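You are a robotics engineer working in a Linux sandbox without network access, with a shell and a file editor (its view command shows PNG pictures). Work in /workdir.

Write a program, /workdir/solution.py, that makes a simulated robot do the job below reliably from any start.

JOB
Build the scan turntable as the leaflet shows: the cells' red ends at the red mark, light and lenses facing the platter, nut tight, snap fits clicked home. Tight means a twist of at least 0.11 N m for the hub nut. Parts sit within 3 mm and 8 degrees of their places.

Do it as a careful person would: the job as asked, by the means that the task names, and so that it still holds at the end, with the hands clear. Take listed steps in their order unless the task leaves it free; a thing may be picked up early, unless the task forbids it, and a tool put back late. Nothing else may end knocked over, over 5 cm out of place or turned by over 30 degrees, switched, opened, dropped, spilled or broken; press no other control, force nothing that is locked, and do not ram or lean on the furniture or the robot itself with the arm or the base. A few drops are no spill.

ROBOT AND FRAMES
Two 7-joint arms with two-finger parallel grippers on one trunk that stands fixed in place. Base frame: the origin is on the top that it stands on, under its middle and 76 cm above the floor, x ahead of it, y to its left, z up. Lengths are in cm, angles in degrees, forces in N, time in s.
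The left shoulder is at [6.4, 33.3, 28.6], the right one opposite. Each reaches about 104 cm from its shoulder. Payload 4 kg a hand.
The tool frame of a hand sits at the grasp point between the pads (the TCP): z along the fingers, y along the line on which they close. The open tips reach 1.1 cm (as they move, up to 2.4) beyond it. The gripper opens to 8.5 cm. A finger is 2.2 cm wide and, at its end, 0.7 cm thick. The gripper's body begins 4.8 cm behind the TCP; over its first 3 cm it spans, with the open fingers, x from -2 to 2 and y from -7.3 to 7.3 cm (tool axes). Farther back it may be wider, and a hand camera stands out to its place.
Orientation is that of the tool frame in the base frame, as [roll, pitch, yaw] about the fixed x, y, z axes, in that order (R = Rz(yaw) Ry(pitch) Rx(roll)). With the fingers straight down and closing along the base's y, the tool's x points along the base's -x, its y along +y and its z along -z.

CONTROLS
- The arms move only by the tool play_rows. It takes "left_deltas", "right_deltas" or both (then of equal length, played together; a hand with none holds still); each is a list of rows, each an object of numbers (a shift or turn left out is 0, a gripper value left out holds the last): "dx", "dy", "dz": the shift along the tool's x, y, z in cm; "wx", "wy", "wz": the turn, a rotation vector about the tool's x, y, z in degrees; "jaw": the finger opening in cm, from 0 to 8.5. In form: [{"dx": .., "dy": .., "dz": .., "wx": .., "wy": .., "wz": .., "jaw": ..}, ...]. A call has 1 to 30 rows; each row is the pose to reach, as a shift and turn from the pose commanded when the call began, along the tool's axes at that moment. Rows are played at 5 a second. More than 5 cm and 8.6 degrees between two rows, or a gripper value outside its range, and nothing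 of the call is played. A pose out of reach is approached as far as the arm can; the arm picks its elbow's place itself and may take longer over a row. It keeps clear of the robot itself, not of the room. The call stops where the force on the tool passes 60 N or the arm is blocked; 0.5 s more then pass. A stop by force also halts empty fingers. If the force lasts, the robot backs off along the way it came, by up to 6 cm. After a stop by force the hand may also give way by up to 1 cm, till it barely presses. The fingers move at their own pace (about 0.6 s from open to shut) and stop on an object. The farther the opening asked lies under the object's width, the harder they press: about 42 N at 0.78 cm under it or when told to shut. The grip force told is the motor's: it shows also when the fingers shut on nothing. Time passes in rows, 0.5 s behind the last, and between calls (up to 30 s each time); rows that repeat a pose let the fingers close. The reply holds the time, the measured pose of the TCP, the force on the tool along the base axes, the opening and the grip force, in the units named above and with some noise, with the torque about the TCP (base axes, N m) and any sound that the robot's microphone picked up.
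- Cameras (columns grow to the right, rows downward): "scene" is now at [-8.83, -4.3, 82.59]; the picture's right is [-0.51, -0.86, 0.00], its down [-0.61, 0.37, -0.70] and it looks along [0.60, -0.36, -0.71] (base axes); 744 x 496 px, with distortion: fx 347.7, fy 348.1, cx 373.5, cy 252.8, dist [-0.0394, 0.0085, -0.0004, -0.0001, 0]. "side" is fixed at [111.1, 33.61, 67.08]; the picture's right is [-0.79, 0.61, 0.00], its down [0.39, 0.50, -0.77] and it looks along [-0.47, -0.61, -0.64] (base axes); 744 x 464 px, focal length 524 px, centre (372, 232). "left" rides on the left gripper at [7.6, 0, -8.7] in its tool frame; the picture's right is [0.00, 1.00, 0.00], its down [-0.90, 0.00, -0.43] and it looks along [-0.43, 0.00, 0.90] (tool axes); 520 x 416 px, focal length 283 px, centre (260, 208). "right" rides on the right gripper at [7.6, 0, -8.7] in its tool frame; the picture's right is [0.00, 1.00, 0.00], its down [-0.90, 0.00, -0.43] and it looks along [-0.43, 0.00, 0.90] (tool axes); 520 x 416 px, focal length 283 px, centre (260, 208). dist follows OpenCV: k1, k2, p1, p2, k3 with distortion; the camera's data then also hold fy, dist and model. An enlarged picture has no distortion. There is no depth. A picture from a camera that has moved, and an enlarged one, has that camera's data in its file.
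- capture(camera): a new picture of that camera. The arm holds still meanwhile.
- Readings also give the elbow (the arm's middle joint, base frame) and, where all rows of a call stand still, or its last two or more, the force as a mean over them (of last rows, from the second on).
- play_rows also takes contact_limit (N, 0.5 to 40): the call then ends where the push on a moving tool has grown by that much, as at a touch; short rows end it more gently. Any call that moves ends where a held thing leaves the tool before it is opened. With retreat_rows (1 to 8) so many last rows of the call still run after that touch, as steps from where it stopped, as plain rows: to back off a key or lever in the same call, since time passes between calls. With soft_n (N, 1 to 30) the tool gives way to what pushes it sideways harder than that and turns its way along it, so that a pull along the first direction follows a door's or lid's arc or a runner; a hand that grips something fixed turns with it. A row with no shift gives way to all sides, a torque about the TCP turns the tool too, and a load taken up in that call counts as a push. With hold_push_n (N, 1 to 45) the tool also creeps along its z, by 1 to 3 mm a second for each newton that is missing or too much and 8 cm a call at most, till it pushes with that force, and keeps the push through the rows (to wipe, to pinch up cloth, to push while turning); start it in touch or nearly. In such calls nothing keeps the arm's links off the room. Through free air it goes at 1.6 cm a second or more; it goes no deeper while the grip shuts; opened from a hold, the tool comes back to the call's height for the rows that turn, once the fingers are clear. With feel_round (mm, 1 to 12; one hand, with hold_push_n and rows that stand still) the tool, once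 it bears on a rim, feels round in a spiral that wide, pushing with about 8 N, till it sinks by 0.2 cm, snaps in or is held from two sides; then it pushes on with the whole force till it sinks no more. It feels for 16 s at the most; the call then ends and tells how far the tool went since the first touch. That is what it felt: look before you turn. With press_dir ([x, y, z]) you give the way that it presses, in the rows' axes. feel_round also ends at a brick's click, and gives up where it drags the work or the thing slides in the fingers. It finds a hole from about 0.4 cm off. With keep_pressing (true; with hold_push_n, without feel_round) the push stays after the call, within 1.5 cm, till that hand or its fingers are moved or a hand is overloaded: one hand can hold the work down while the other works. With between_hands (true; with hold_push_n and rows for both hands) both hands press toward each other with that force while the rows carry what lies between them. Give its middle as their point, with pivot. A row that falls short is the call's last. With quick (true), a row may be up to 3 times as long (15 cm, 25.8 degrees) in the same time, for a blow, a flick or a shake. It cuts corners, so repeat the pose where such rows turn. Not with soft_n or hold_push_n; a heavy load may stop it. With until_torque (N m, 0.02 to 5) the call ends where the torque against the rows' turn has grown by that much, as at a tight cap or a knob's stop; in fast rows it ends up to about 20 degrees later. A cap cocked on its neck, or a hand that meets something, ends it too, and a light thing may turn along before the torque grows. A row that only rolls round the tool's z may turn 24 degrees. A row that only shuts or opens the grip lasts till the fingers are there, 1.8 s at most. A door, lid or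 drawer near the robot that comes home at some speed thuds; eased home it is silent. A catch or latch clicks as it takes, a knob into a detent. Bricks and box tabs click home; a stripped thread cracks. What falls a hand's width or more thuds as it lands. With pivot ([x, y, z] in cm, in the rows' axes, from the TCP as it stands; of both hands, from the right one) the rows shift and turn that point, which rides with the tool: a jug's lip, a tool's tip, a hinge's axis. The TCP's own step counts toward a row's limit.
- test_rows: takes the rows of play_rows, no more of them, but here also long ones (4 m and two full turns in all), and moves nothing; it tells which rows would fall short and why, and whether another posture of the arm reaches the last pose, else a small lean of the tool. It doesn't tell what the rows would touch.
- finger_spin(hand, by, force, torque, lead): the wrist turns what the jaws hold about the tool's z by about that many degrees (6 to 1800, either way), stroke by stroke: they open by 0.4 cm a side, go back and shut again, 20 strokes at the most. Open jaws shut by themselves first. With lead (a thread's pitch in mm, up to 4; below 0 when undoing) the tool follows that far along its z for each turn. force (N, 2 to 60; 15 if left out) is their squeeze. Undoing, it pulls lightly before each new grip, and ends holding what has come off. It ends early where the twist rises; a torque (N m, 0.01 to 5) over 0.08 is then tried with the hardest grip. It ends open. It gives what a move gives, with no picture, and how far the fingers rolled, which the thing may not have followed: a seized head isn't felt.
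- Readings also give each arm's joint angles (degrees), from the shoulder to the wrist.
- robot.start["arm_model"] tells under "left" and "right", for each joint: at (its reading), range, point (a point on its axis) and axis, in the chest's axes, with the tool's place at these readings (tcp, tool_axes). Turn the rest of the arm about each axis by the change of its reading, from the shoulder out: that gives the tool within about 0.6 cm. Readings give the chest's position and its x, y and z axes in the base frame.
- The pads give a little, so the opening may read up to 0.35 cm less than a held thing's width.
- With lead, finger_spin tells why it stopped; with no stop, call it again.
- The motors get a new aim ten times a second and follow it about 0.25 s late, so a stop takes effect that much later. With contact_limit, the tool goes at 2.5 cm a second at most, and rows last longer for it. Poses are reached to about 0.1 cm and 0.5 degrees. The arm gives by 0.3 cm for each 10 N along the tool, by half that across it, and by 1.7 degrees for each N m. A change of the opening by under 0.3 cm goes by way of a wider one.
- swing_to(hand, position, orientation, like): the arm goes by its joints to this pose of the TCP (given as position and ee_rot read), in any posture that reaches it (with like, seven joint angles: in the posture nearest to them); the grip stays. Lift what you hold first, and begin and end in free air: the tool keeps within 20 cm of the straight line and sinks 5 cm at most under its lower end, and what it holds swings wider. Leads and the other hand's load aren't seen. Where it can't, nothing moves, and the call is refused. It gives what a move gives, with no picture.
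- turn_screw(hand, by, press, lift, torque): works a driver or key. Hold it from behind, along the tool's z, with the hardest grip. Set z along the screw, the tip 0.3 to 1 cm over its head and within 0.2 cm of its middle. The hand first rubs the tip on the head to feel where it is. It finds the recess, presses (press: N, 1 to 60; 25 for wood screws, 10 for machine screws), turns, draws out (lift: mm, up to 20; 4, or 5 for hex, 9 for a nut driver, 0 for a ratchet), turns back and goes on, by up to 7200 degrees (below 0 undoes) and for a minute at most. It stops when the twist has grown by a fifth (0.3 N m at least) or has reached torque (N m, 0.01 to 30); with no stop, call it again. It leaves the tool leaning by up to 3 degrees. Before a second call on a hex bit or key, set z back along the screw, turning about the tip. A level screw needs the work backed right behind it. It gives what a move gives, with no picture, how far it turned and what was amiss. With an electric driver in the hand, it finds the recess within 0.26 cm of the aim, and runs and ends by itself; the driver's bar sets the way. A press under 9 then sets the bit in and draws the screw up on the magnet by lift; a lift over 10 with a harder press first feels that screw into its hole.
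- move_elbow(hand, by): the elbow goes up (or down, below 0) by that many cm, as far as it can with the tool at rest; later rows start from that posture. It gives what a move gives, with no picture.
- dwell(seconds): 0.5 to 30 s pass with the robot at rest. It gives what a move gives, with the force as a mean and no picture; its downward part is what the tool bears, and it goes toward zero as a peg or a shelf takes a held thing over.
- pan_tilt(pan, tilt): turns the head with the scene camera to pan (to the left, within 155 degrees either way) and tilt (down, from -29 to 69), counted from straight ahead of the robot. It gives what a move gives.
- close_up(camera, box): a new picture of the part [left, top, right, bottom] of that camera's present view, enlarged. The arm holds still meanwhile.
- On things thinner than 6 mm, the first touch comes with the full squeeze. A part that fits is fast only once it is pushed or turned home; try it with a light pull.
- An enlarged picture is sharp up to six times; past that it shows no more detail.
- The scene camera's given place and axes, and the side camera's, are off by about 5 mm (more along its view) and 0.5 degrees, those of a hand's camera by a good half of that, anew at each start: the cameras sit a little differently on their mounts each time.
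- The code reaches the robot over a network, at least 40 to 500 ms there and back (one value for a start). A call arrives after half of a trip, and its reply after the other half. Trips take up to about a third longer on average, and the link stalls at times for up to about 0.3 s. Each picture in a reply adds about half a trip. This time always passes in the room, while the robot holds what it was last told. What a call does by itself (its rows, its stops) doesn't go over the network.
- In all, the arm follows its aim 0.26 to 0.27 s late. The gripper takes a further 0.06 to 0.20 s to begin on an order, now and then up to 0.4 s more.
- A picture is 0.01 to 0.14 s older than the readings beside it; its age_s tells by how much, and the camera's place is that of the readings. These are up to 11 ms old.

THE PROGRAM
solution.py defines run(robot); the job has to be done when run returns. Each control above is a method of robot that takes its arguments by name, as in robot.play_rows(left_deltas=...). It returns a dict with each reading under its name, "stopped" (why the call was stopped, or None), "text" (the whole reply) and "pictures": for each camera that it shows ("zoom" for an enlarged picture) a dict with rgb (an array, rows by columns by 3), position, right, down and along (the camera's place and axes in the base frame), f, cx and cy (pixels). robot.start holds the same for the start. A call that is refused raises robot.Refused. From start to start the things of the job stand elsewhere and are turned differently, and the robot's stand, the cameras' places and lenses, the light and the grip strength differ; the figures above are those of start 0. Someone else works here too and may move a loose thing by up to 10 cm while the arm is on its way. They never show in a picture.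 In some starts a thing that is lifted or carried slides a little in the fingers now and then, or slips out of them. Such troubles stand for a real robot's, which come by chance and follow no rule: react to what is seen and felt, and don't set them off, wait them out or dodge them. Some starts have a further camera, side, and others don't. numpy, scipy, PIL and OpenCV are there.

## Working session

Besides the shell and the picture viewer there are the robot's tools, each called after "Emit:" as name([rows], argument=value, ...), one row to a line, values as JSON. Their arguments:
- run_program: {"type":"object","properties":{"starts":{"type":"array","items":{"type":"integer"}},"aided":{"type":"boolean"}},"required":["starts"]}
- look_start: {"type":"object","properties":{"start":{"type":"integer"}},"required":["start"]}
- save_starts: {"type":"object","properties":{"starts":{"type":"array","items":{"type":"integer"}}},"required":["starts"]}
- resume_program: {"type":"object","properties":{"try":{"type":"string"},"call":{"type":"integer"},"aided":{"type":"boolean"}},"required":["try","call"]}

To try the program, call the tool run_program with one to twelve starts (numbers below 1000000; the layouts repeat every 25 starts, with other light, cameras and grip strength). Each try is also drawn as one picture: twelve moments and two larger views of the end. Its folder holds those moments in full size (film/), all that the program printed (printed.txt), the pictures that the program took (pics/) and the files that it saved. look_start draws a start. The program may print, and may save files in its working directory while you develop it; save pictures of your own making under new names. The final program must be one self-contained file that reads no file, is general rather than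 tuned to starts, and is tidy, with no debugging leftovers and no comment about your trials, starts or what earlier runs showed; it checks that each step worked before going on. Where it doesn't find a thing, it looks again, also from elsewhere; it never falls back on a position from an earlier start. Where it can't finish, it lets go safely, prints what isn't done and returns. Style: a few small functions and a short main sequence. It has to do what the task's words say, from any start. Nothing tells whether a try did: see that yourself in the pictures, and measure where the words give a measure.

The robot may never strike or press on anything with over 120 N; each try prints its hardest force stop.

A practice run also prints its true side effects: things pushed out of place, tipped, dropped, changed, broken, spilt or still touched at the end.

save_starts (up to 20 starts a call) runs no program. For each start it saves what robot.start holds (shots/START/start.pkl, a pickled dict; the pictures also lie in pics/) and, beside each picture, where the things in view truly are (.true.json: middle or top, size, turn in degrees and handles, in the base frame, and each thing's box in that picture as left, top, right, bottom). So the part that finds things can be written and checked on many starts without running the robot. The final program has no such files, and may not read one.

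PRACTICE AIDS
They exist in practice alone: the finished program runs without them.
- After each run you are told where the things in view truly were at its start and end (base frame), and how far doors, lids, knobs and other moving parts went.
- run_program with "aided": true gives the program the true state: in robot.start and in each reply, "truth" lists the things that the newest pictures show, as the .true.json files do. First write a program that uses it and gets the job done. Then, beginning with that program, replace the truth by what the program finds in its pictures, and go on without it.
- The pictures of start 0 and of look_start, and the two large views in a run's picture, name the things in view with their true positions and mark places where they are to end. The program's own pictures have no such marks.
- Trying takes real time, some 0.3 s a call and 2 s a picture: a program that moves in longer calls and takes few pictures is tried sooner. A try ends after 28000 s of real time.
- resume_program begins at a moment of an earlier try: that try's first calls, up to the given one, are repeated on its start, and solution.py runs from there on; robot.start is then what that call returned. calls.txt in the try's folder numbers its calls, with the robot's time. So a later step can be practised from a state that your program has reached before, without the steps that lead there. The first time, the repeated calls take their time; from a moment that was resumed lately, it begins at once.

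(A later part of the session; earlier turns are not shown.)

Emit:
run_program(starts=[27,28,30,31,33,35,38,39], aided=true)

```text
start 27: the program ran to its end; ended at 1335 s after 602 calls; force stops 0; side effects: none; picture: runs/029_start27/film.png
truly, at the start (base frame, cm): control card middle [25.5, -52.8, 2.6], turned 95.0 degrees; support roller middle [58.0, -39.6, 2.1], turned 45.0 degrees; support roller middle [62.2, -35.4, 2.1], turned 45.0 degrees; support roller middle [66.5, -31.1, 2.1], turned 45.0 degrees; thrust bush middle [65.3, -39.5, 1.1], turned 179.0 degrees; dotted platter middle [68.9, -4.6, 2.0], turned 45.0 degrees; gear motor middle [37.9, -60.1, 2.4], turned 162.0 degrees; drive wheel middle [37.8, -37.9, 1.8], turned 67.0 degrees; battery cell middle [52.7, -47.1, 1.9], turned 45.0 degrees; battery cell middle [49.2, -43.5, 1.9], turned 45.0 degrees; battery cover middle [34.1, -47.1, 2.2], turned -113.0 degrees; speed knob middle [27.3, -34.1, 1.8], turned -167.0 degrees; hub nut middle [71.3, -17.7, 1.9], turned -7.0 degrees; prop stage middle [81.5, -19.8, 2.6], turned 66.0 degrees; camera mast middle [59.3, 3.7, 6.7], turned -179.0 degrees; fill light middle [83.8, 2.7, 1.9], turned 9.0 degrees
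truly, at the end (base frame, cm): control card middle [45.8, -34.8, 4.2], turned -135.0 degrees; support roller middle [54.7, -26.9, 3.3], turned -76.0 degrees; support roller middle [48.7, -21.0, 3.3], turned 165.0 degrees; support roller middle [56.8, -18.9, 3.3], turned 45.0 degrees; thrust bush middle [53.4, -22.3, 3.9], turned -139.0 degrees; dotted platter middle [53.4, -22.3, 5.5], turned 31.0 degrees; gear motor middle [47.9, -27.7, 3.6], turned -135.0 degrees; drive wheel middle [47.9, -27.7, 4.9], turned 87.0 degrees; battery cell middle [40.5, -29.5, 3.1], turned 45.0 degrees; battery cell middle [42.8, -31.7, 3.1], turned 45.0 degrees; battery cover middle [43.3, -32.3, 5.0], turned 45.0 degrees; speed knob middle [45.8, -34.8, 5.6], turned -171.0 degrees; hub nut middle [53.4, -22.3, 7.7], turned -6.0 degrees; prop stage middle [53.4, -22.3, 7.6], turned 73.0 degrees; camera mast middle [59.2, -16.5, 8.8], turned 45.0 degrees; fill light middle [58.3, -17.4, 11.3], turned 45.0 degrees
camera head: it slipped out of the fingers
The turntable is built.

start 28: the program ran to its end; ended at 1485 s after 655 calls; force stops 0; side effects: none; picture: runs/029_start28/film.png
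truly, at the start (base frame, cm): control card middle [29.3, -68.8, 2.6], turned -147.0 degrees; support roller middle [54.5, -43.2, 2.1], turned 45.0 degrees; support roller middle [58.7, -38.9, 2.1], turned 45.0 degrees; support roller middle [62.9, -34.7, 2.1], turned 45.0 degrees; thrust bush middle [64.3, -40.6, 1.1], turned 90.0 degrees; dotted platter middle [66.4, -10.1, 2.0], turned 47.0 degrees; gear motor middle [27.7, -61.1, 2.4], turned 12.0 degrees; drive wheel middle [25.7, -35.6, 1.8], turned -49.0 degrees; battery cell middle [58.0, -45.3, 1.6], turned -126.0 degrees; battery cell middle [48.7, -46.6, 1.6], turned 70.0 degrees; battery cover middle [21.9, -44.4, 2.2], turned 12.0 degrees; speed knob middle [45.2, -52.8, 1.8], turned 69.0 degrees; hub nut middle [69.8, -22.6, 1.9], turned 45.0 degrees; prop stage middle [77.2, -23.6, 2.6], turned -77.0 degrees; camera mast middle [57.2, 6.0, 6.7], turned 54.0 degrees; fill light middle [82.8, -4.1, 1.9], turned -117.0 degrees
truly, at the end (base frame, cm): control card middle [42.3, -38.4, 4.2], turned -134.0 degrees; support roller middle [51.1, -30.5, 3.3], turned -75.0 degrees; support roller middle [45.1, -24.6, 3.3], turned 165.0 degrees; support roller middle [53.2, -22.4, 3.3], turned 45.0 degrees; thrust bush middle [49.9, -25.8, 3.9], turned 140.0 degrees; dotted platter middle [49.8, -25.8, 5.5], turned 30.0 degrees; gear motor middle [44.4, -31.3, 3.6], turned 46.0 degrees; drive wheel middle [44.4, -31.3, 4.9], turned -40.0 degrees; battery cell middle [37.0, -33.0, 3.1], turned 45.0 degrees; battery cell middle [39.2, -35.3, 3.1], turned 45.0 degrees; battery cover middle [39.8, -35.8, 5.1], turned 45.0 degrees; speed knob middle [42.4, -38.4, 5.6], turned 72.0 degrees; hub nut middle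 [49.8, -25.8, 7.7], turned 42.0 degrees; prop stage middle [49.8, -25.8, 7.6], turned -77.0 degrees; camera mast middle [55.6, -20.0, 8.8], turned 45.0 degrees; fill light middle [54.8, -20.9, 11.3], turned 45.0 degrees
stage: it is no longer where it was
The turntable is built.

start 30: the program ran to its end; ended at 1670 s after 653 calls; force stops 0; side effects: none; picture: runs/029_start30/film.png
truly, at the start (base frame, cm): control card middle [20.6, -66.3, 2.6], turned -8.0 degrees; support roller middle [54.5, -50.2, 2.1], turned 45.0 degrees; support roller middle [58.7, -46.0, 2.1], turned 45.0 degrees; support roller middle [62.9, -41.7, 2.1], turned 45.0 degrees; thrust bush middle [68.0, -26.4, 1.4], turned -85.0 degrees; dotted platter middle [65.4, -15.2, 2.0], turned 45.0 degrees; gear motor middle [30.5, -50.9, 2.4], turned -42.0 degrees; drive wheel middle [31.6, -74.9, 1.8], turned 131.0 degrees; battery cell middle [49.2, -57.7, 1.9], turned 45.0 degrees; battery cell middle [45.6, -54.1, 1.9], turned 45.0 degrees; battery cover middle [22.9, -42.5, 2.0], turned -159.0 degrees; speed knob middle [37.6, -75.0, 1.3], turned 92.0 degrees; hub nut middle [69.0, -33.4, 1.9], turned -138.0 degrees; prop stage middle [78.5, -30.3, 2.6], turned 172.0 degrees; camera mast middle [90.6, -6.9, 6.7], turned 86.0 degrees; fill light middle [86.2, -11.5, 1.7], turned -30.0 degrees
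truly, at the end (base frame, cm): control card middle [42.3, -45.4, 4.2], turned 45.0 degrees; support roller middle [51.1, -37.5, 3.3], turned -75.0 degrees; support roller middle [53.2, -29.5, 3.3], turned 44.0 degrees; support roller middle [45.2, -31.5, 3.3], turned -15.0 degrees; thrust bush middle [49.9, -32.9, 3.9], turned -95.0 degrees; dotted platter middle [49.9, -32.9, 5.5], turned 27.0 degrees; gear motor middle [44.4, -38.3, 3.6], turned 45.0 degrees; drive wheel middle [44.4, -38.3, 4.9], turned 177.0 degrees; battery cell middle [37.0, -40.0, 3.1], turned 45.0 degrees; battery cell middle [39.2, -42.3, 3.1], turned 45.0 degrees; battery cover middle [39.8, -42.9, 5.0], turned 45.0 degrees; speed knob middle [42.3, -45.4, 5.6], turned 125.0 degrees; hub nut middle [49.9, -32.9, 7.7], turned -139.0 degrees; prop stage middle [49.9, -32.9, 7.6], turned 166.0 degrees; camera mast middle [55.7, -27.1, 8.8], turned 45.0 degrees; fill light middle [54.8, -28.0, 11.3], turned 44.0 degrees
nut: it is no longer where it was
The turntable is built.

start 31: the program ran to its end; ended at 1397 s after 582 calls; force stops 0; side effects: none; picture: runs/029_start31/film.png
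truly, at the start (base frame, cm): control card middle [79.4, 24.1, 2.6], turned -113.0 degrees; support roller middle [60.8, 43.9, 2.1], turned 135.0 degrees; support roller middle [56.6, 48.1, 2.1], turned 135.0 degrees; support roller middle [52.3, 52.3, 2.1], turned 135.0 degrees; thrust bush middle [35.9, 58.7, 1.4], turned 155.0 degrees; dotted platter middle [25.8, 54.8, 2.0], turned 135.0 degrees; gear motor middle [89.2, 20.9, 2.4], turned -41.0 degrees; drive wheel middle [63.4, 49.2, 1.3], turned -79.0 degrees; battery cell middle [78.0, 32.5, 1.6], turned 121.0 degrees; battery cell middle [63.3, 39.5, 1.6], turned -100.0 degrees; battery cover middle [60.3, 17.9, 2.2], turned -123.0 degrees; speed knob middle [66.9, 10.3, 1.8], turned -24.0 degrees; hub nut middle [43.5, 61.2, 1.9], turned 135.0 degrees; prop stage middle [22.3, 37.4, 1.7], turned 15.0 degrees; camera mast middle [12.1, 45.9, 6.7], turned 158.0 degrees; fill light middle [30.9, 67.9, 1.9], turned -158.0 degrees
truly, at the end (base frame, cm): control card middle [56.1, 31.8, 4.2], turned -45.0 degrees; support roller middle [40.1, 42.6, 3.3], turned 136.0 degrees; support roller middle [48.2, 40.5, 3.3], turned 14.0 degrees; support roller middle [42.2, 34.6, 3.3], turned -106.0 degrees; thrust bush middle [43.5, 39.3, 3.9], turned 123.0 degrees; dotted platter middle [43.5, 39.2, 5.5], turned 85.0 degrees; gear motor middle [49.0, 33.8, 3.6], turned 135.0 degrees; drive wheel middle [49.0, 33.8, 4.9], turned -109.0 degrees; battery cell middle [50.7, 26.4, 3.1], turned 135.0 degrees; battery cell middle [53.0, 28.6, 3.1], turned 135.0 degrees; battery cover middle [53.5, 29.2, 5.0], turned 135.0 degrees; speed knob middle [56.1, 31.8, 5.6], turned -4.0 degrees; hub nut middle [43.5,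 39.2, 7.7], turned 115.0 degrees; prop stage middle [43.5, 39.2, 7.6], turned 13.0 degrees; camera mast middle [37.7, 45.0, 8.8], turned 135.0 degrees; fill light middle [38.6, 44.1, 11.3], turned 135.0 degrees
The turntable is built.

start 33: the program ran to its end; ended at 1428 s after 650 calls; force stops 0; side effects: none; picture: runs/029_start33/film.png
truly, at the start (base frame, cm): control card middle [81.0, 15.4, 2.6], turned -77.0 degrees; support roller middle [60.8, 43.9, 2.1], turned 135.0 degrees; support roller middle [56.6, 48.1, 2.1], turned 135.0 degrees; support roller middle [52.3, 52.3, 2.1], turned 135.0 degrees; thrust bush middle [59.8, 51.9, 1.2], turned 54.0 degrees; dotted platter middle [25.8, 54.8, 2.0], turned 135.0 degrees; gear motor middle [76.7, 9.3, 2.4], turned -137.0 degrees; drive wheel middle [81.3, 31.0, 1.4], turned -112.0 degrees; battery cell middle [68.3, 38.6, 1.9], turned 135.0 degrees; battery cell middle [64.7, 35.0, 1.9], turned 135.0 degrees; battery cover middle [60.2, 23.3, 2.2], turned -45.0 degrees; speed knob middle [48.4, 19.2, 1.8], turned 93.0 degrees; hub nut middle [42.3, 57.6, 1.9], turned -175.0 degrees; prop stage middle [35.1, 62.4, 2.6], turned 161.0 degrees; camera mast middle [8.9, 73.2, 1.0], turned 29.0 degrees; fill light middle [18.2, 76.8, 1.0], turned -114.0 degrees
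truly, at the end (base frame, cm): control card middle [56.1, 31.7, 4.2], turned 135.0 degrees; support roller middle [40.0, 42.7, 3.3], turned 134.0 degrees; support roller middle [48.1, 40.5, 3.3], turned 14.0 degrees; support roller middle [42.3, 34.7, 3.3], turned -104.0 degrees; thrust bush middle [43.5, 39.3, 3.9], turned 33.0 degrees; dotted platter middle [43.5, 39.3, 5.5], turned 92.0 degrees; gear motor middle [49.0, 33.8, 3.6], turned -45.0 degrees; drive wheel middle [49.0, 33.8, 4.9], turned -61.0 degrees; battery cell middle [50.7, 26.4, 3.1], turned 135.0 degrees; battery cell middle [53.0, 28.6, 3.1], turned 135.0 degrees; battery cover middle [53.5, 29.2, 5.0], turned 135.0 degrees; speed knob middle [56.1, 31.7, 5.6], turned 78.0 degrees; hub nut middle [43.5, 39.3, 7.7], turned 163.0 degrees; prop stage middle [43.5, 39.3, 7.6], turned 125.0 degrees; camera mast middle [37.7, 45.1, 8.8], turned 135.0 degrees; fill light middle [38.6, 44.2, 11.3], turned 136.0 degrees
The turntable is built.

start 35: the program ran to its end; ended at 1382 s after 647 calls; force stops 0; side effects: none; picture: runs/029_start35/film.png
truly, at the start (base frame, cm): control card middle [31.6, -60.7, 2.6], turned 135.0 degrees; support roller middle [58.0, -39.6, 2.1], turned 45.0 degrees; support roller middle [62.2, -35.4, 2.1], turned 45.0 degrees; support roller middle [66.5, -31.1, 2.1], turned 45.0 degrees; thrust bush middle [47.0, -6.0, 0.5], turned -140.0 degrees; dotted platter middle [70.1, -4.5, 2.0], turned 152.0 degrees; gear motor middle [33.0, -34.1, 2.4], turned 8.0 degrees; drive wheel middle [32.4, -49.1, 1.8], turned 40.0 degrees; battery cell middle [61.0, -42.4, 1.6], turned 62.0 degrees; battery cell middle [49.2, -43.5, 1.9], turned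 45.0 degrees; battery cover middle [21.9, -41.9, 2.2], turned -174.0 degrees; speed knob middle [23.9, -61.0, 1.1], turned 129.0 degrees; hub nut middle [74.0, -23.5, 1.9], turned 20.0 degrees; prop stage middle [81.2, -12.7, 2.6], turned -91.0 degrees; camera mast middle [78.4, 4.9, 7.6], turned -126.0 degrees; fill light middle [85.0, 9.9, 1.0], turned 164.0 degrees
truly, at the end (base frame, cm): control card middle [45.9, -34.9, 4.2], turned -135.0 degrees; support roller middle [54.6, -26.9, 3.3], turned 105.0 degrees; support roller middle [56.8, -18.9, 3.3], turned 45.0 degrees; support roller middle [48.7, -21.0, 3.3], turned 165.0 degrees; thrust bush middle [53.5, -22.2, 3.9], turned -116.0 degrees; dotted platter middle [53.4, -22.2, 5.5], turned 162.0 degrees; gear motor middle [47.9, -27.7, 3.6], turned 45.0 degrees; drive wheel middle [47.9, -27.7, 4.9], turned 79.0 degrees; battery cell middle [40.5, -29.4, 3.1], turned 45.0 degrees; battery cell middle [42.8, -31.7, 3.1], turned 45.0 degrees; battery cover middle [43.3, -32.3, 5.0], turned 45.0 degrees; speed knob middle [45.9, -34.9, 5.6], turned 109.0 degrees; hub nut middle [53.4, -22.2, 7.7], turned 29.0 degrees; prop stage middle [53.4, -22.2, 7.6], turned -92.0 degrees; camera mast middle [59.2, -16.5, 8.8], turned 45.0 degrees; fill light middle [58.3, -17.4, 11.3], turned 46.0 degrees
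The turntable is built.

start 38: the program ran to its end; ended at 1526 s after 730 calls; force stops 0; side effects: none; picture: runs/029_start38/film.png
truly, at the start (base frame, cm): control card middle [31.4, -54.3, 2.6], turned 110.0 degrees; support roller middle [58.0, -39.6, 2.1], turned 45.0 degrees; support roller middle [62.2, -35.4, 2.1], turned 45.0 degrees; support roller middle [66.5, -31.1, 2.1], turned 45.0 degrees; thrust bush middle [68.4, -23.8, 1.4], turned -15.0 degrees; dotted platter middle [68.9, -4.6, 2.0], turned 45.0 degrees; gear motor middle [25.9, -32.5, 2.1], turned 59.0 degrees; drive wheel middle [51.8, -38.3, 1.8], turned 169.0 degrees; battery cell middle [59.3, -43.9, 1.6], turned -131.0 degrees; battery cell middle [49.2, -43.5, 1.9], turned 45.0 degrees; battery cover middle [20.5, -43.6, 2.2], turned 113.0 degrees; speed knob middle [33.3, -34.4, 1.8], turned -150.0 degrees; hub nut middle [73.7, -19.0, 1.9], turned -139.0 degrees; prop stage middle [95.7, 1.3, 1.7], turned 1.0 degrees; camera mast middle [55.5, 1.8, 6.7], turned -89.0 degrees; fill light middle [83.5, 0.5, 1.9], turned -33.0 degrees
truly, at the end (base frame, cm): control card middle [45.9, -34.8, 4.2], turned -135.0 degrees; support roller middle [48.8, -21.0, 3.3], turned -15.0 degrees; support roller middle [54.6, -26.8, 3.3], turned -75.0 degrees; support roller middle [56.7, -18.9, 3.3], turned 45.0 degrees; thrust bush middle [53.4, -22.2, 3.9], turned -10.0 degrees; dotted platter middle [53.4, -22.2, 5.5], turned 27.0 degrees; gear motor middle [47.9, -27.7, 3.6], turned 45.0 degrees; drive wheel middle [47.9, -27.7, 4.9], turned 179.0 degrees; battery cell middle [40.5, -29.4, 3.1], turned 45.0 degrees; battery cell middle [42.8, -31.7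, 3.1], turned 45.0 degrees; battery cover middle [43.3, -32.3, 5.0], turned 45.0 degrees; speed knob middle [45.9, -34.8, 5.6], turned -146.0 degrees; hub nut middle [53.4, -22.2, 7.7], turned -128.0 degrees; prop stage middle [53.4, -22.2, 7.6], turned 69.0 degrees; camera mast middle [59.2, -16.5, 8.8], turned 45.0 degrees; fill light middle [58.3, -17.3, 11.3], turned 45.0 degrees
motor: it slipped out of the fingers
platter: it slipped out of the fingers
The turntable is built.

start 39: the program ran to its end; ended at 1653 s after 717 calls; force stops 0; side effects: none; picture: runs/029_start39/film.png
truly, at the start (base frame, cm): control card middle [40.6, -60.1, 2.6], turned -120.0 degrees; support roller middle [58.0, -39.6, 2.1], turned 45.0 degrees; support roller middle [62.2, -35.4, 2.1], turned 45.0 degrees; support roller middle [66.5, -31.1, 2.1], turned 45.0 degrees; thrust bush middle [60.9, -29.5, 1.4], turned 45.0 degrees; dotted platter middle [65.4, -2.6, 2.0], turned -4.0 degrees; gear motor middle [23.7, -52.2, 2.4], turned 82.0 degrees; drive wheel middle [33.1, -24.2, 0.9], turned -173.0 degrees; battery cell middle [49.0, -52.2, 1.6], turned 103.0 degrees; battery cell middle [39.0, -46.5, 1.6], turned -165.0 degrees; battery cover middle [25.4, -37.8, 2.2], turned 89.0 degrees; speed knob middle [28.6, -66.1, 0.9], turned 21.0 degrees; hub nut middle [73.7, -18.1, 1.9], turned 119.0 degrees; prop stage middle [94.8, -3.9, 2.2], turned -94.0 degrees; camera mast middle [86.3, 13.2, 6.7], turned 21.0 degrees; fill light middle [82.0, -1.5, 1.9], turned 45.0 degrees
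truly, at the end (base frame, cm): control card middle [45.9, -34.8, 4.2], turned 45.0 degrees; support roller middle [54.7, -27.0, 3.3], turned 105.0 degrees; support roller middle [48.7, -21.1, 3.3], turned 165.0 degrees; support roller middle [56.8, -18.9, 3.3], turned 46.0 degrees; thrust bush middle [53.5, -22.2, 3.9], turned 50.0 degrees; dotted platter middle [53.4, -22.3, 5.5], turned -12.0 degrees; gear motor middle [47.9, -27.8, 3.6], turned -135.0 degrees; drive wheel middle [47.9, -27.8, 4.9], turned -130.0 degrees; battery cell middle [40.5, -29.5, 3.1], turned 45.0 degrees; battery cell middle [42.8, -31.8, 3.1], turned 45.0 degrees; battery cover middle [43.4, -32.3, 5.0], turned 45.0 degrees; speed knob middle [45.9, -34.8, 5.6], turned 127.0 degrees; hub nut middle [53.4, -22.3, 7.7], turned 100.0 degrees; prop stage middle [53.4, -22.3, 7.6], turned -20.0 degrees; camera mast middle [59.2, -16.5, 8.8], turned 45.0 degrees; fill light middle [58.3, -17.4, 11.3], turned 45.0 degrees
drive wheel: it is no longer where it was
The turntable is built.
```

```bash
cd /workdir; rm -rf src_029; cp -r src src_029; for s in 27 28 30 31 33 35 38 39; do echo "--- $s"; grep -n -E "SETBACK|leant|REFUSED|pop|thud|NOT SEEN|whereabouts|refasten|UNSEEN|crack" runs/029_start$s/log.txt | cut -c1-210; done; python - <<'E'
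import cv2,numpy as np
ims=[cv2.imread(f'/workdir/runs/029_start{s}/end.png') for s in (27,28,30,31,33,35,38,39)]
print([i.shape for i in ims])
ims=[cv2.resize(i,(900,360),interpolation=cv2.INTER_AREA) for i in ims]
cv2.imwrite('/workdir/tmp.png',np.vstack([np.hstack(ims[i:i+2]) for i in range(0,8,2)]))
E
```

```text
--- 27
208:[543 1217s]   SETBACK in move it slipped out of the fingers
210:[549 1235s]   whereabouts 1 ['camera head at [-13.99 -15.56   0.65] upset 16.3 score 0.47', 'camera head at [-15.81 -17.2    0.76] upset 25.3 score 0.36']
--- 28
79:[249 523s]       play_rows heard: pop
173:[479 1133s]   SETBACK in pick it is no longer where it was
175:[495 1162s]   inspect NOT SEEN
176:[497 1170s]   whereabouts 1 ['stage at [ 23.24 -10.12   0.43] upset 0.4 score 0.94 err [ 0.01  0.06 -0.08]']
--- 30
151:[400 948s]   SETBACK in pick it is no longer where it was
153:[410 972s]   inspect NOT SEEN
154:[412 981s]   whereabouts 1 ['nut at [  7.29 -16.95  -1.  ] upset 14.4 score 0.69 err [-0.13 -0.24 -0.8 ]', 'nut at [ -2.51 -15.36  -0.38] upset 89.1 score 0.42 err [-8.19 -6.02 -0.18]', 'nut at [  3.27 -15.
--- 31
137:[387 814s]   inspect NOT SEEN
138:[389 822s]   whereabouts 1 ['platter at [31.37 -2.41  0.03] upset 0.2 score 0.79 err [-0.    0.05  0.13]']
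--- 33
--- 35
--- 38
73:[220 440s]   SETBACK in move it slipped out of the fingers
75:[226 454s]   whereabouts 1 ['motor at [-30.89  -3.54  -0.52] upset 2.2 score 0.80 err [ 0.02  0.09 -0.82]', 'motor at [-37.56 -18.38   0.89] upset 18.1 score 0.44 err [  5.75 -15.14   0.59]']
155:[405 778s]   SETBACK in move it slipped out of the fingers
157:[411 791s]   whereabouts 1 ['platter at [23.52  1.66  0.07] upset 0.3 score 0.84 err [ 0.04 -0.01  0.17]']
--- 39
80:[256 570s]   SETBACK in pick it is no longer where it was
82:[267 594s]   inspect NOT SEEN
83:[269 603s]   whereabouts 1 ['drive wheel at [-24.78  16.33  -1.48] upset 1.5 score 0.60 err [-0.07  0.01 -0.28]']
[(416, 1040, 3), (416, 1040, 3), (416, 1040, 3), (416, 1040, 3), (416, 1040, 3), (416, 1040, 3), (416, 1040, 3), (416, 1040, 3)]
```

View /workdir/tmp.png

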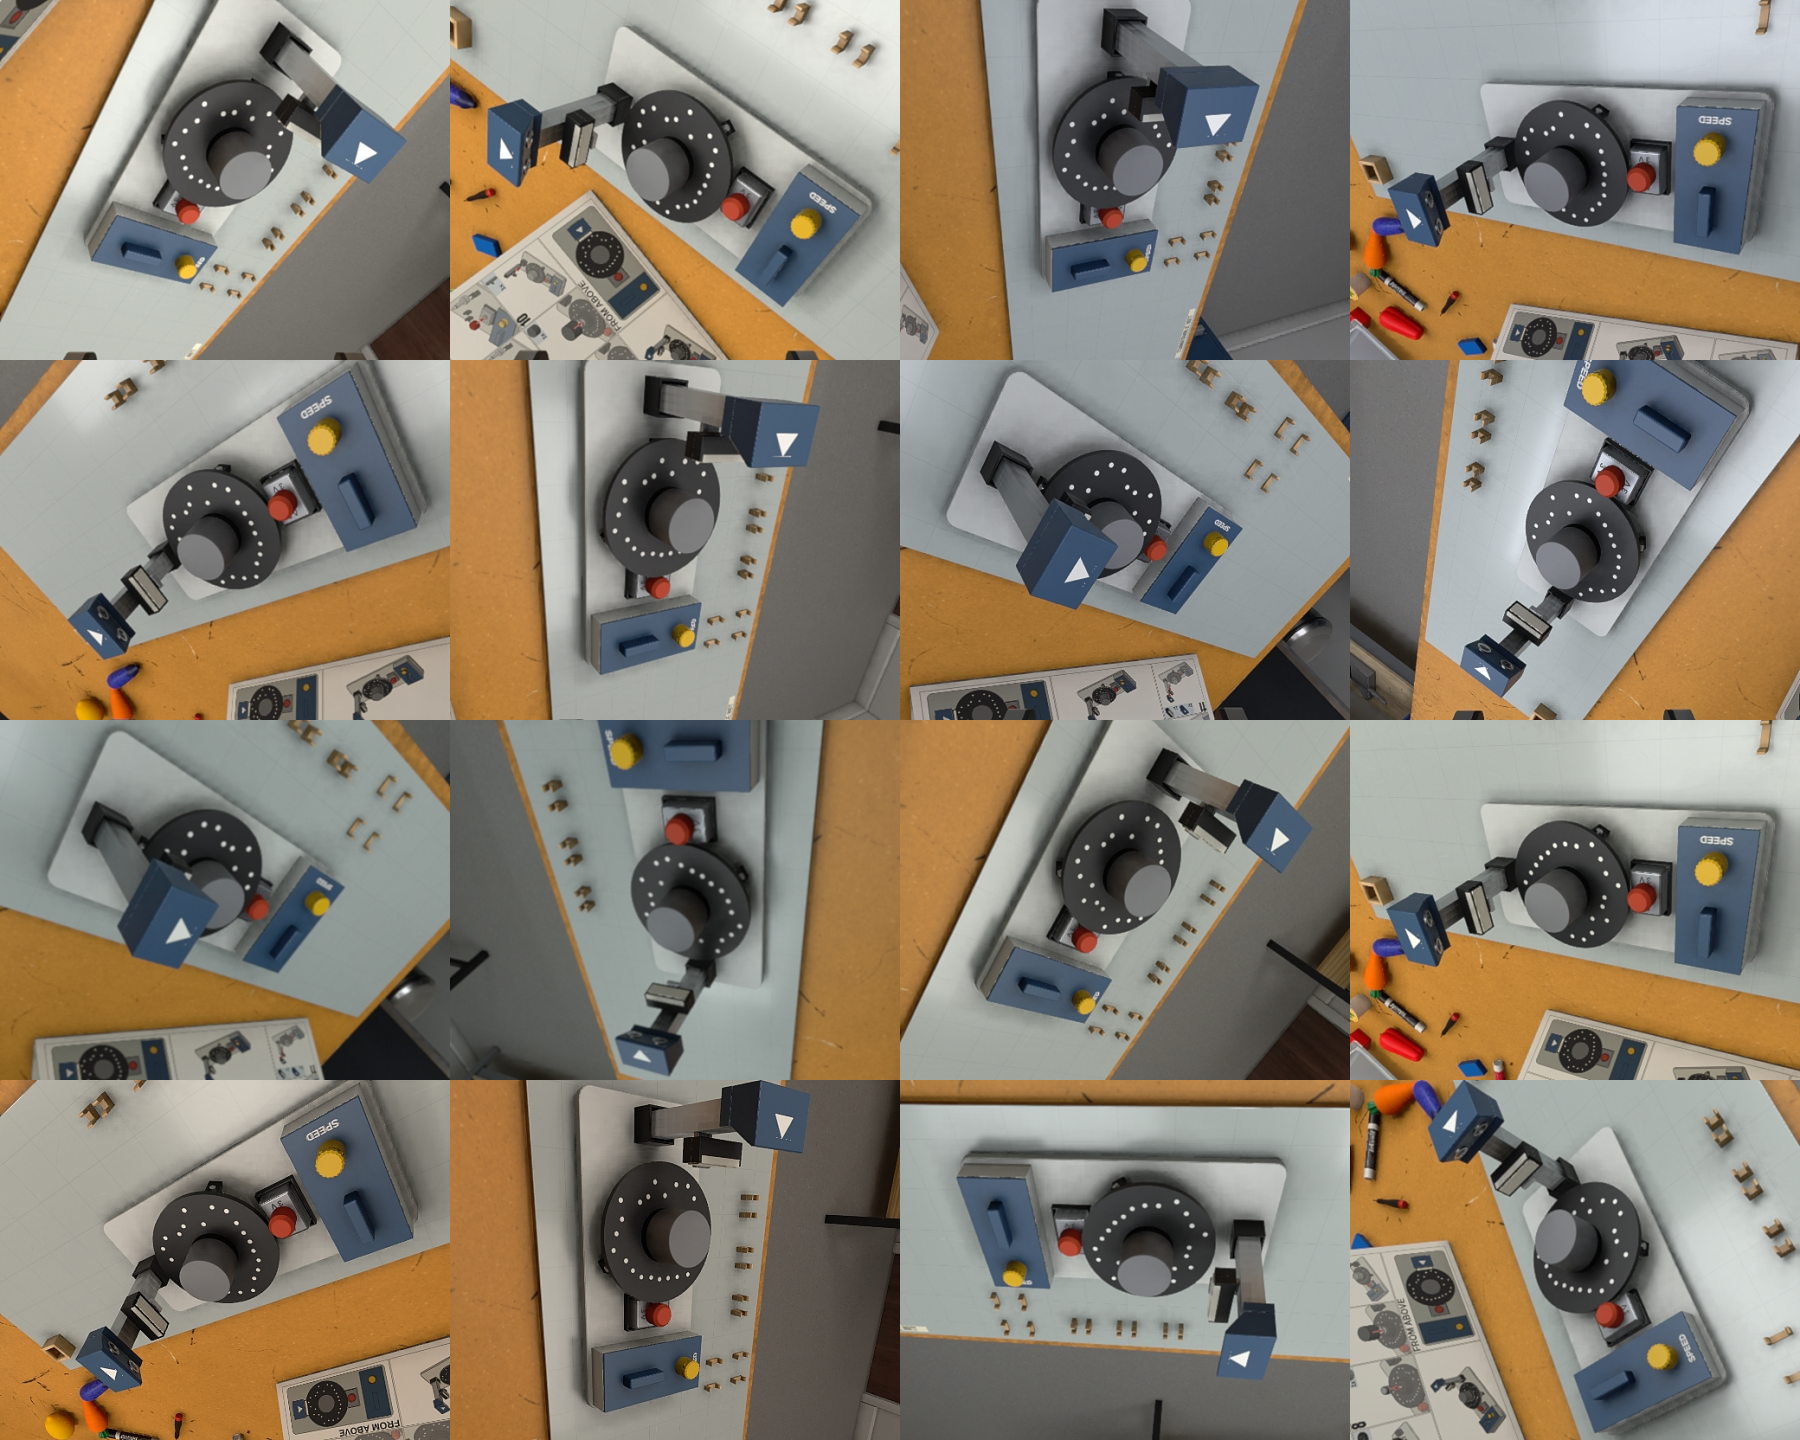

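```bash
cd /workdir; sed -n 60,105p runs/029_start28/log.txt | cut -c1-170; echo; sed -n 200,240p runs/029_start27/log.txt | cut -c1-170
```

```text
[207 441s]   in hand: seen-held [-0.07 -0.01 -0.06] [-0.47  0.14  0.03] score 0.61  [-0.05 -0.    0.01]
[209 445s]   sink over 0.03 aside [ 0.01 -0.08] F [-0.1  0.   0.5]
[209 445s]   inserted [ 0.01 -0.08  0.43] set() F [-0.1  0.   0.5]
[217 457s]   base moved [-0.03  0.05] [0.1] 0.65
[217 457s]   inspect knob at [-14.26  -3.63   3.72] upset 0.0 score 0.70 err [-0.02 -0.04  0.12] moved 0.27
[220 466s]       play_rows heard: snap
[221 468s]   pressed {'snap'}
[227 477s]   base moved [0.02 0.02] [-0.03] 0.69
[227 477s]   inspect knob at [-14.26  -3.67   3.58] upset 0.0 score 0.73 err [0.01 0.07 0.08] moved 0.15
[227 477s] DONE knob [-0.03 -0.04  0.04] 0.0deg cpu 64 real 829
[227 477s] == motor
[236 495s]   inspect motor at [-40.63  -9.41   0.3 ] upset 0.0 score 0.73 err [-0.01 -0.01  0.  ] moved 0.10
[236 495s]   grip w 3.2 open 4.5 cost 0 tilt 0->0 goal [-7.75  0.    0.  ] tool [0.   0.   3.07]
[242 508s]   in hand: seen-held [-0.07  0.01 -0.02] [-0.11  0.92 -0.08] score 0.76  [0.03 0.01 0.  ]
[242 508s]   picked opening 3.19 q [-44.  33.  11. 124. -16.  24. -11.]
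[245 516s]   in hand: seen-held [-0.07  0.01 -0.04] [-0.11  0.99 -0.13] score 0.78  [-0.03  0.05  0.03]
[248 521s]       play_rows heard: snap
[248 521s]   sink over 0.01 aside [-0.01 -0.05] F [-1.29  0.33  1.14]
[248 521s]   inserted [-0.01 -0.05  0.01] {'snap'} F [-1.29  0.33  1.14]
[249 523s]       play_rows heard: pop
[256 534s]   base moved [-0.03 -0.05] [-0.08] 0.64
[256 534s]   inspect motor at [-7.79  0.01  1.47] upset 0.0 score 0.78 err [ 0.01 -0.01 -0.03] moved 0.07
[256 534s] DONE motor [-0.04  0.01 -0.03] 0.5deg cpu 67 real 918
[256 534s] == drive wheel
[264 549s]   inspect drive wheel at [-24.02   9.99  -0.34] upset 0.0 score 0.71 err [ 0.05 -0.07 -0.04] moved 0.11
[264 549s]   grip w 2.4 open 3.7 cost 22 tilt 10->10 goal [-7.79  0.01  1.9 ] tool [-0.86  0.    2.83]
[270 561s]   in hand: seen-held [-0.07 -0.   -0.05] [-0.02  0.01  0.02] score 0.72  [ 0.03 -0.   -0.04]
[270 561s]   picked opening 2.36 q [ -8.  29.  -0. 141.  -0.  20.   0.]
[272 566s]   in hand: seen-held [-0.07 -0.   -0.04] [-0.02  0.02  0.01] score 0.76  [-0.04  0.03  0.02]
[274 570s]   sink over -0.10 aside [ 0.03 -0.06] F [-0.7  0.2  0. ]
[274 570s]   inserted [ 0.02 -0.05  0.3 ] set() F [-0.7  0.2  0. ]
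[282 582s]   base moved [-0.02  0.02] [0.02] 0.65
[282 582s]   inspect drive wheel at [-7.76 -0.02  2.95] upset 0.0 score 0.79 err [ 0.01 -0.01  0.05] moved 0.11
[285 590s]       play_rows heard: snap
[286 592s]   pressed {'snap'}
[292 601s]   base moved [0.01 0.01] [0.01] 0.67
[292 601s]   inspect drive wheel at [-7.78 -0.01  2.79] upset 0.0 score 0.80 err [-0.01 -0.   -0.01] moved 0.16
[292 601s] DONE drive wheel [ 0.01 -0.01  0.03] 0.0deg cpu 71 real 1006
[292 601s] == bush
[299 616s]   inspect bush at [ -0.13 -20.73  -1.02] upset 30.1 score 0.67 err [-0.07  0.   -0.02] moved 0.20
[299 616s]   grip w 2.6 open 3.9 cost 10 tilt 20->10 goal [-0.    0.    1.33] tool [0.38 0.   2.76]
[305 628s]   in hand: seen-held [-0.04 -0.   -0.05] [ 0.04 -0.07  0.  ] score 0.64  [ 0.    0.07 -0.02]
[305 628s]   picked opening 2.53 q [-15.  68.  -4.  45.  -8.  84. -23.]
[308 637s]   in hand: seen-held [-0.04 -0.   -0.05] [ 0.04 -0.05 -0.  ] score 0.63  [-0.04  0.02  0.03]
[311 648s]   sink over -0.01 aside [-0.   -0.05] F [0.3 0.3 0.1]
[311 648s]   inserted [-0.01 -0.05 -0.01] set() F [0.3 0.3 0.1]

[523 1171s] DONE light [-0.05  0.03  0.01] 0.4deg cpu 98 real 2099
[523 1171s] == camera head
[530 1186s]   inspect camera head at [44.51  7.95 -0.35] upset 0.0 score 0.45 moved 1.29
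[530 1186s]   grip w 5.38 open 6.7 cost 0 tilt 30->30 goal [-27.29 -11.74  -1.2 ] tool [0.19 0.   3.08]
[536 1200s]   in hand: seen-held [ 0.03  0.   -0.03] [ 0.13  0.04 -0.23] score 0.72 
[536 1200s]   picked opening 5.42 q [ 37.  77.   9.  28.  -2.  46. -16.]
[540 1213s]       play_rows stopped in row 11 (right hand): the held thing left the tool; the commanded pose is now the measured one
[541 1214s]   recovered, score 0.01
[543 1217s]   SETBACK in move it slipped out of the fingers
[547 1228s]   base moved [ 0.04 -0.  ] [0.16] 0.70
[549 1235s]   whereabouts 1 ['camera head at [-13.99 -15.56   0.65] upset 16.3 score 0.47', 'camera head at [-15.81 -17.2    0.76] upset 25.3 score 0.36']
[555 1247s]   inspect camera head at [-14.34 -15.89   0.46] upset 40.8 score 0.72 moved 0.42
[555 1247s]   reviewed; fitted 16
[561 1258s]   inspect camera head at [-14.35 -15.87   0.44] upset 41.3 score 0.69 moved 0.02
[561 1258s]   grip w 5.38 open 6.7 cost 10 tilt 41->0 goal [ 9.51 -0.   12.51] tool [-0.2   0.    3.79]
[572 1275s]   in hand: seen-held [-0.02  0.02 -0.01] [ 0.17 -0.26 -0.22] score 0.76 
[572 1275s]   picked opening 5.42 q [-45.  60. -20.  79. -21.  65. 130.]
[579 1290s]   in hand: seen-held [-0.02  0.02  0.  ] [ 0.16 -0.18 -0.15] score 0.79 
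[582 1295s]   sink over 0.62 aside [-0.04 -0.  ] F [-1.16 -0.66  2.96]
[584 1299s]       play_rows heard: snap
[584 1299s]   inserted [-0.03 -0.01  0.04] {'snap'} F [-3.16 -0.97  7.3 ]
[592 1311s]   base moved [-0.01 -0.02] [-0.14] 0.71
[592 1311s]   inspect camera head at [ 8.81  0.02 14.29] upset 0.0 score 0.69 moved 0.03
[592 1311s] DONE camera head [0.01 0.03 0.04] 0.1deg cpu 110 real 2297
[593 1314s] END 17
```

```bash
cd /workdir; grep -l "pop" runs/*/log.txt runs/*/printed.txt 2>/dev/null; for f in $(grep -l "heard.*pop" runs/*/log.txt); do echo "--- $f"; grep -n -B3 -A6 "heard.*pop" $f | cut -c1-150 | head -40; done; ls runs/029_start28; grep -c . runs/029_start28/calls.txt; sed -n 243,252p runs/029_start28/calls.txt | cut -c1-250
```

```text
runs/015_start43/log.txt
runs/016_start43/log.txt
runs/019_start43/log.txt
runs/027_start20/log.txt
runs/028_start26/log.txt
runs/028_start34/log.txt
runs/029_start28/log.txt
runs/018_start43/printed.txt
--- runs/015_start43/log.txt
62-down [ 0.05 -0.06  0.05] 
63-grip 2.39 42.2 
64- hover base frame [-7.74  0.03  7.5 ] tool [-0.01 -0.03  1.71] yaw -135.0 tilt 0 [6.6 8.3]
65:touch [-0.02  0.07 -0.14] w 2.39 F [-0.1 -0.1  0. ] heard: snap, pop | stopped in row 20 (right hand): the force on the tool changed by as much as
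66-push 5 [-0.05  0.07 -0.16] w 2.39 F [-1.68  0.22  4.4 ] 
67-push 10 [-0.06  0.07 -0.17] w 2.39 F [-2.94 -0.29  9.17] 
68-push 15 [-0.08  0.07 -0.17] w 2.39 F [-3.97 -0.74 14.27] 
69-push 20 [-0.08  0.07 -0.18] w 2.39 F [-5.54 -0.71 19.16] 
70-push 30 [-0.14  0.08 -0.39] w 2.39 F [-7.98 -1.1  27.06] 
71-open [-0.13  0.06 -0.29] w 3.69 F [-0.11  0.12  0.32] 
--- runs/016_start43/log.txt
89-grip 2.38 41.9 
90- hover base frame [-7.52  0.1   7.7 ] tool [ 0.16 -0.02  1.52] yaw -135.0 tilt 1 [6.8 8.5]
91-touch [-0.04 -0.    0.79] w 2.38 F [-0.2 -0.3  0.6] stopped in row 17 (right hand): the force on the tool change
92:feel 8.2s [ 0.3  -0.13 -0.31] w 2.38 F [-0.14 -0.5   7.13] the right tool went since the first touch: [-0.35, -0.15, -1 | heard: snap, pop | stoppe
93:the right tool went since the first touch: [-0.35, -0.15, -1.07] | heard: snap, pop | stopped in row 3 (right hand): it sank and bears again, or is
94-push [ 0.27 -0.11 -0.34] w 2.38 F [-0.94 -0.38  6.68] 
95-rest [ 0.24 -0.07 -0.34] w 2.38 F [-0.77 -0.04  7.05] 
96-pull 0.10 [ 0.24 -0.09 -0.33] w 2.38 F [-0.18 -0.99  4.82] 
97-pull 0.15 [ 0.23 -0.09 -0.34] w 2.38 F [ 0.1  -0.74  5.03] 
98-pull 0.20 [ 0.28 -0.1  -0.32] w 2.38 F [1.69 0.02 2.79] 
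99-pull 0.30 [ 0.27 -0.13 -0.18] w 2.38 F [ 2.77 -0.9  -0.69] 
--- runs/019_start43/log.txt
12-    ('motor', array([-7.81, -0.04,  1.5 ]), 0) ('wheel', array([-7.81, -0.04,  2.8 ]), 0)
13--- pull until pop
14-grip [-7.75  0.06  4.38] w 2.4 F [-0.35 -0.05  0.39] 
15:0.1 [-7.76 -0.03  4.58] w 2.4 F [-0.63  0.57 -0.53] heard: pop
16-open [-7.76 -0.01  4.58] w 3.34 F [-0.23  0.26 -0.43] 
17-    ('motor', array([-7.74,  0.03,  1.6 ]), 0) ('wheel', array([-7.74,  0.03,  2.9 ]), 0)
18-top touch [-7.78  0.01  6.12] w 0.01 F [ 0.1 -0.1 -0.2] stopped in row 7 (right hand): the force on the to
19-press 5 [-7.74 -0.02  5.98] w 0.01 F [-0.75 -0.19  4.27] 
20-press 10 [-7.73 -0.04  5.98] w 0.01 F [-2.18 -0.16  9.22] 
21-press 20 [-7.71 -0.05  5.97] w 0.01 F [-4.97 -0.7  18.68] 
--- runs/027_start20/log.txt
85-[265 555s]   sink over 0.08 aside [-0.05 -0.02] F [-1.1  0.   0.2]
86-[266 557s]       play_rows heard: snap
87-[266 557s]   inserted [-0.04  0.03 -0.04] fast True F [-2.7  -0.11  5.96]
88:[267 559s]       play_rows heard: pop
89-[274 570s]   base moved [-0.04 -0.07] [-0.18] 0.62
90-[274 570s]   inspect motor at [-7.79  0.04  1.39] upset 0.0 score 0.78 err [-0.06  0.05 -0.11] moved 0.09
91-[274 570s] DONE motor [-0.04  0.04 -0.11] 0.3deg cpu 91 real 642
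92-[274 570s] == drive wheel
93-[280 584s]   inspect drive wheel at [-29.92   8.05  -0.35] upset 0.0 score 0.66 err [ 0.    0.03 -0.04] moved 0.07
94-[280 584s]   grip w 2.4 open 3.7 cost 10 tilt 10->10 goal [-7.79  0.04  1.82] tool [-0.37  0.    2.92]
--- runs/028_start26/log.txt
75-[229 472s]   in hand: seen-held [-0.01  0.01 -0.  ] [0.07 0.6  0.14] score 0.78  [-0.03  0.01  0.03]
76-[231 475s]   sink over 0.14 aside [-0.07 -0.02] F [ 0.3  0.5 -0.4]
77-[233 478s]   inserted [-0.06 -0.01  0.1 ] fast False F [-3.09 -0.11 10.54]
78:[234 480s]       play_rows heard: pop
79-[241 491s]   base moved [-0.02 -0.03] [-0.14] 0.63
80-[241 491s]   inspect motor at [-7.75  0.05  1.43] upset 0.0 score 0.74 err [-0.02  0.11 -0.16] moved 0.18
81-[248 504s]       play_rows heard: snap
82-[249 505s]   pressed fast True
83-[255 514s]   base moved [-0.05 -0.03] [-0.02] 0.66
84-[255 514s]   inspect motor at [-7.79  0.02  1.47] upset 0.0 score 0.81 err [-0.05  0.01 -0.03] moved 0.11
--- runs/028_start34/log.txt
72-[222 527s]   sink over 0.12 aside [0.03 0.06] F [-1.46 -1.62  0.65]
73-[223 529s]       play_rows heard: snap
74-[223 529s]   inserted [-0.01  0.07 -0.01] fast True F [-2.99 -2.37  6.08]
75:[224 531s]       play_rows heard: pop
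76-[231 543s]   base moved [-0.03 -0.05] [-0.22] 0.61
77-[231 543s]   inspect motor at [-7.76  0.04  1.5 ] upset 0.0 score 0.73 err [ 0.02 -0.   -0.  ] moved 0.05
78-[231 543s] DONE motor [-0.01  0.04 -0.  ] 0.5deg cpu 72 real 779
79-[231 543s] == drive wheel
80-[240 565s]   inspect drive wheel at [-43.57   0.48  -0.35] upset 0.0 score 0.72 err [-0.06  0.04 -0.04] moved 0.10
81-[240 565s]   grip w 2.4 open 3.7 cost 0 tilt 0->0 goal [-7.76  0.04  1.93] tool [0.   0.   2.65]
--- runs/029_start28/log.txt
76-[248 521s]       play_rows heard: snap
77-[248 521s]   sink over 0.01 aside [-0.01 -0.05] F [-1.29  0.33  1.14]
78-[248 521s]   inserted [-0.01 -0.05  0.01] {'snap'} F [-1.29  0.33  1.14]
79:[249 523s]       play_rows heard: pop
80-[256 534s]   base moved [-0.03 -0.05] [-0.08] 0.64
81-[256 534s]   inspect motor at [-7.79  0.01  1.47] upset 0.0 score 0.78 err [ 0.01 -0.01 -0.03] moved 0.07
82-[256 534s] DONE motor [-0.04  0.01 -0.03] 0.5deg cpu 67 real 918
83-[256 534s] == drive wheel
84-[264 549s]   inspect drive wheel at [-24.02   9.99  -0.34] upset 0.0 score 0.71 err [ 0.05 -0.07 -0.04] moved 0.11
85-[264 549s]   grip w 2.4 open 3.7 cost 22 tilt 10->10 goal [-7.79  0.01  1.9 ] tool [-0.86  0.    2.83]
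calls.txt
end.png
film
film.png
log.txt
pics
printed.txt
rec.pkl
solution.py
655
243 514.5 s play_rows
244 515.6 s play_rows
245 515.8 s close_up
246 516.9 s play_rows
247 519.5 s play_rows
248 521.2 s play_rows
249 523.0 s play_rows
250 524.5 s play_rows
251 527.8 s play_rows
252 528.0 s close_up
```

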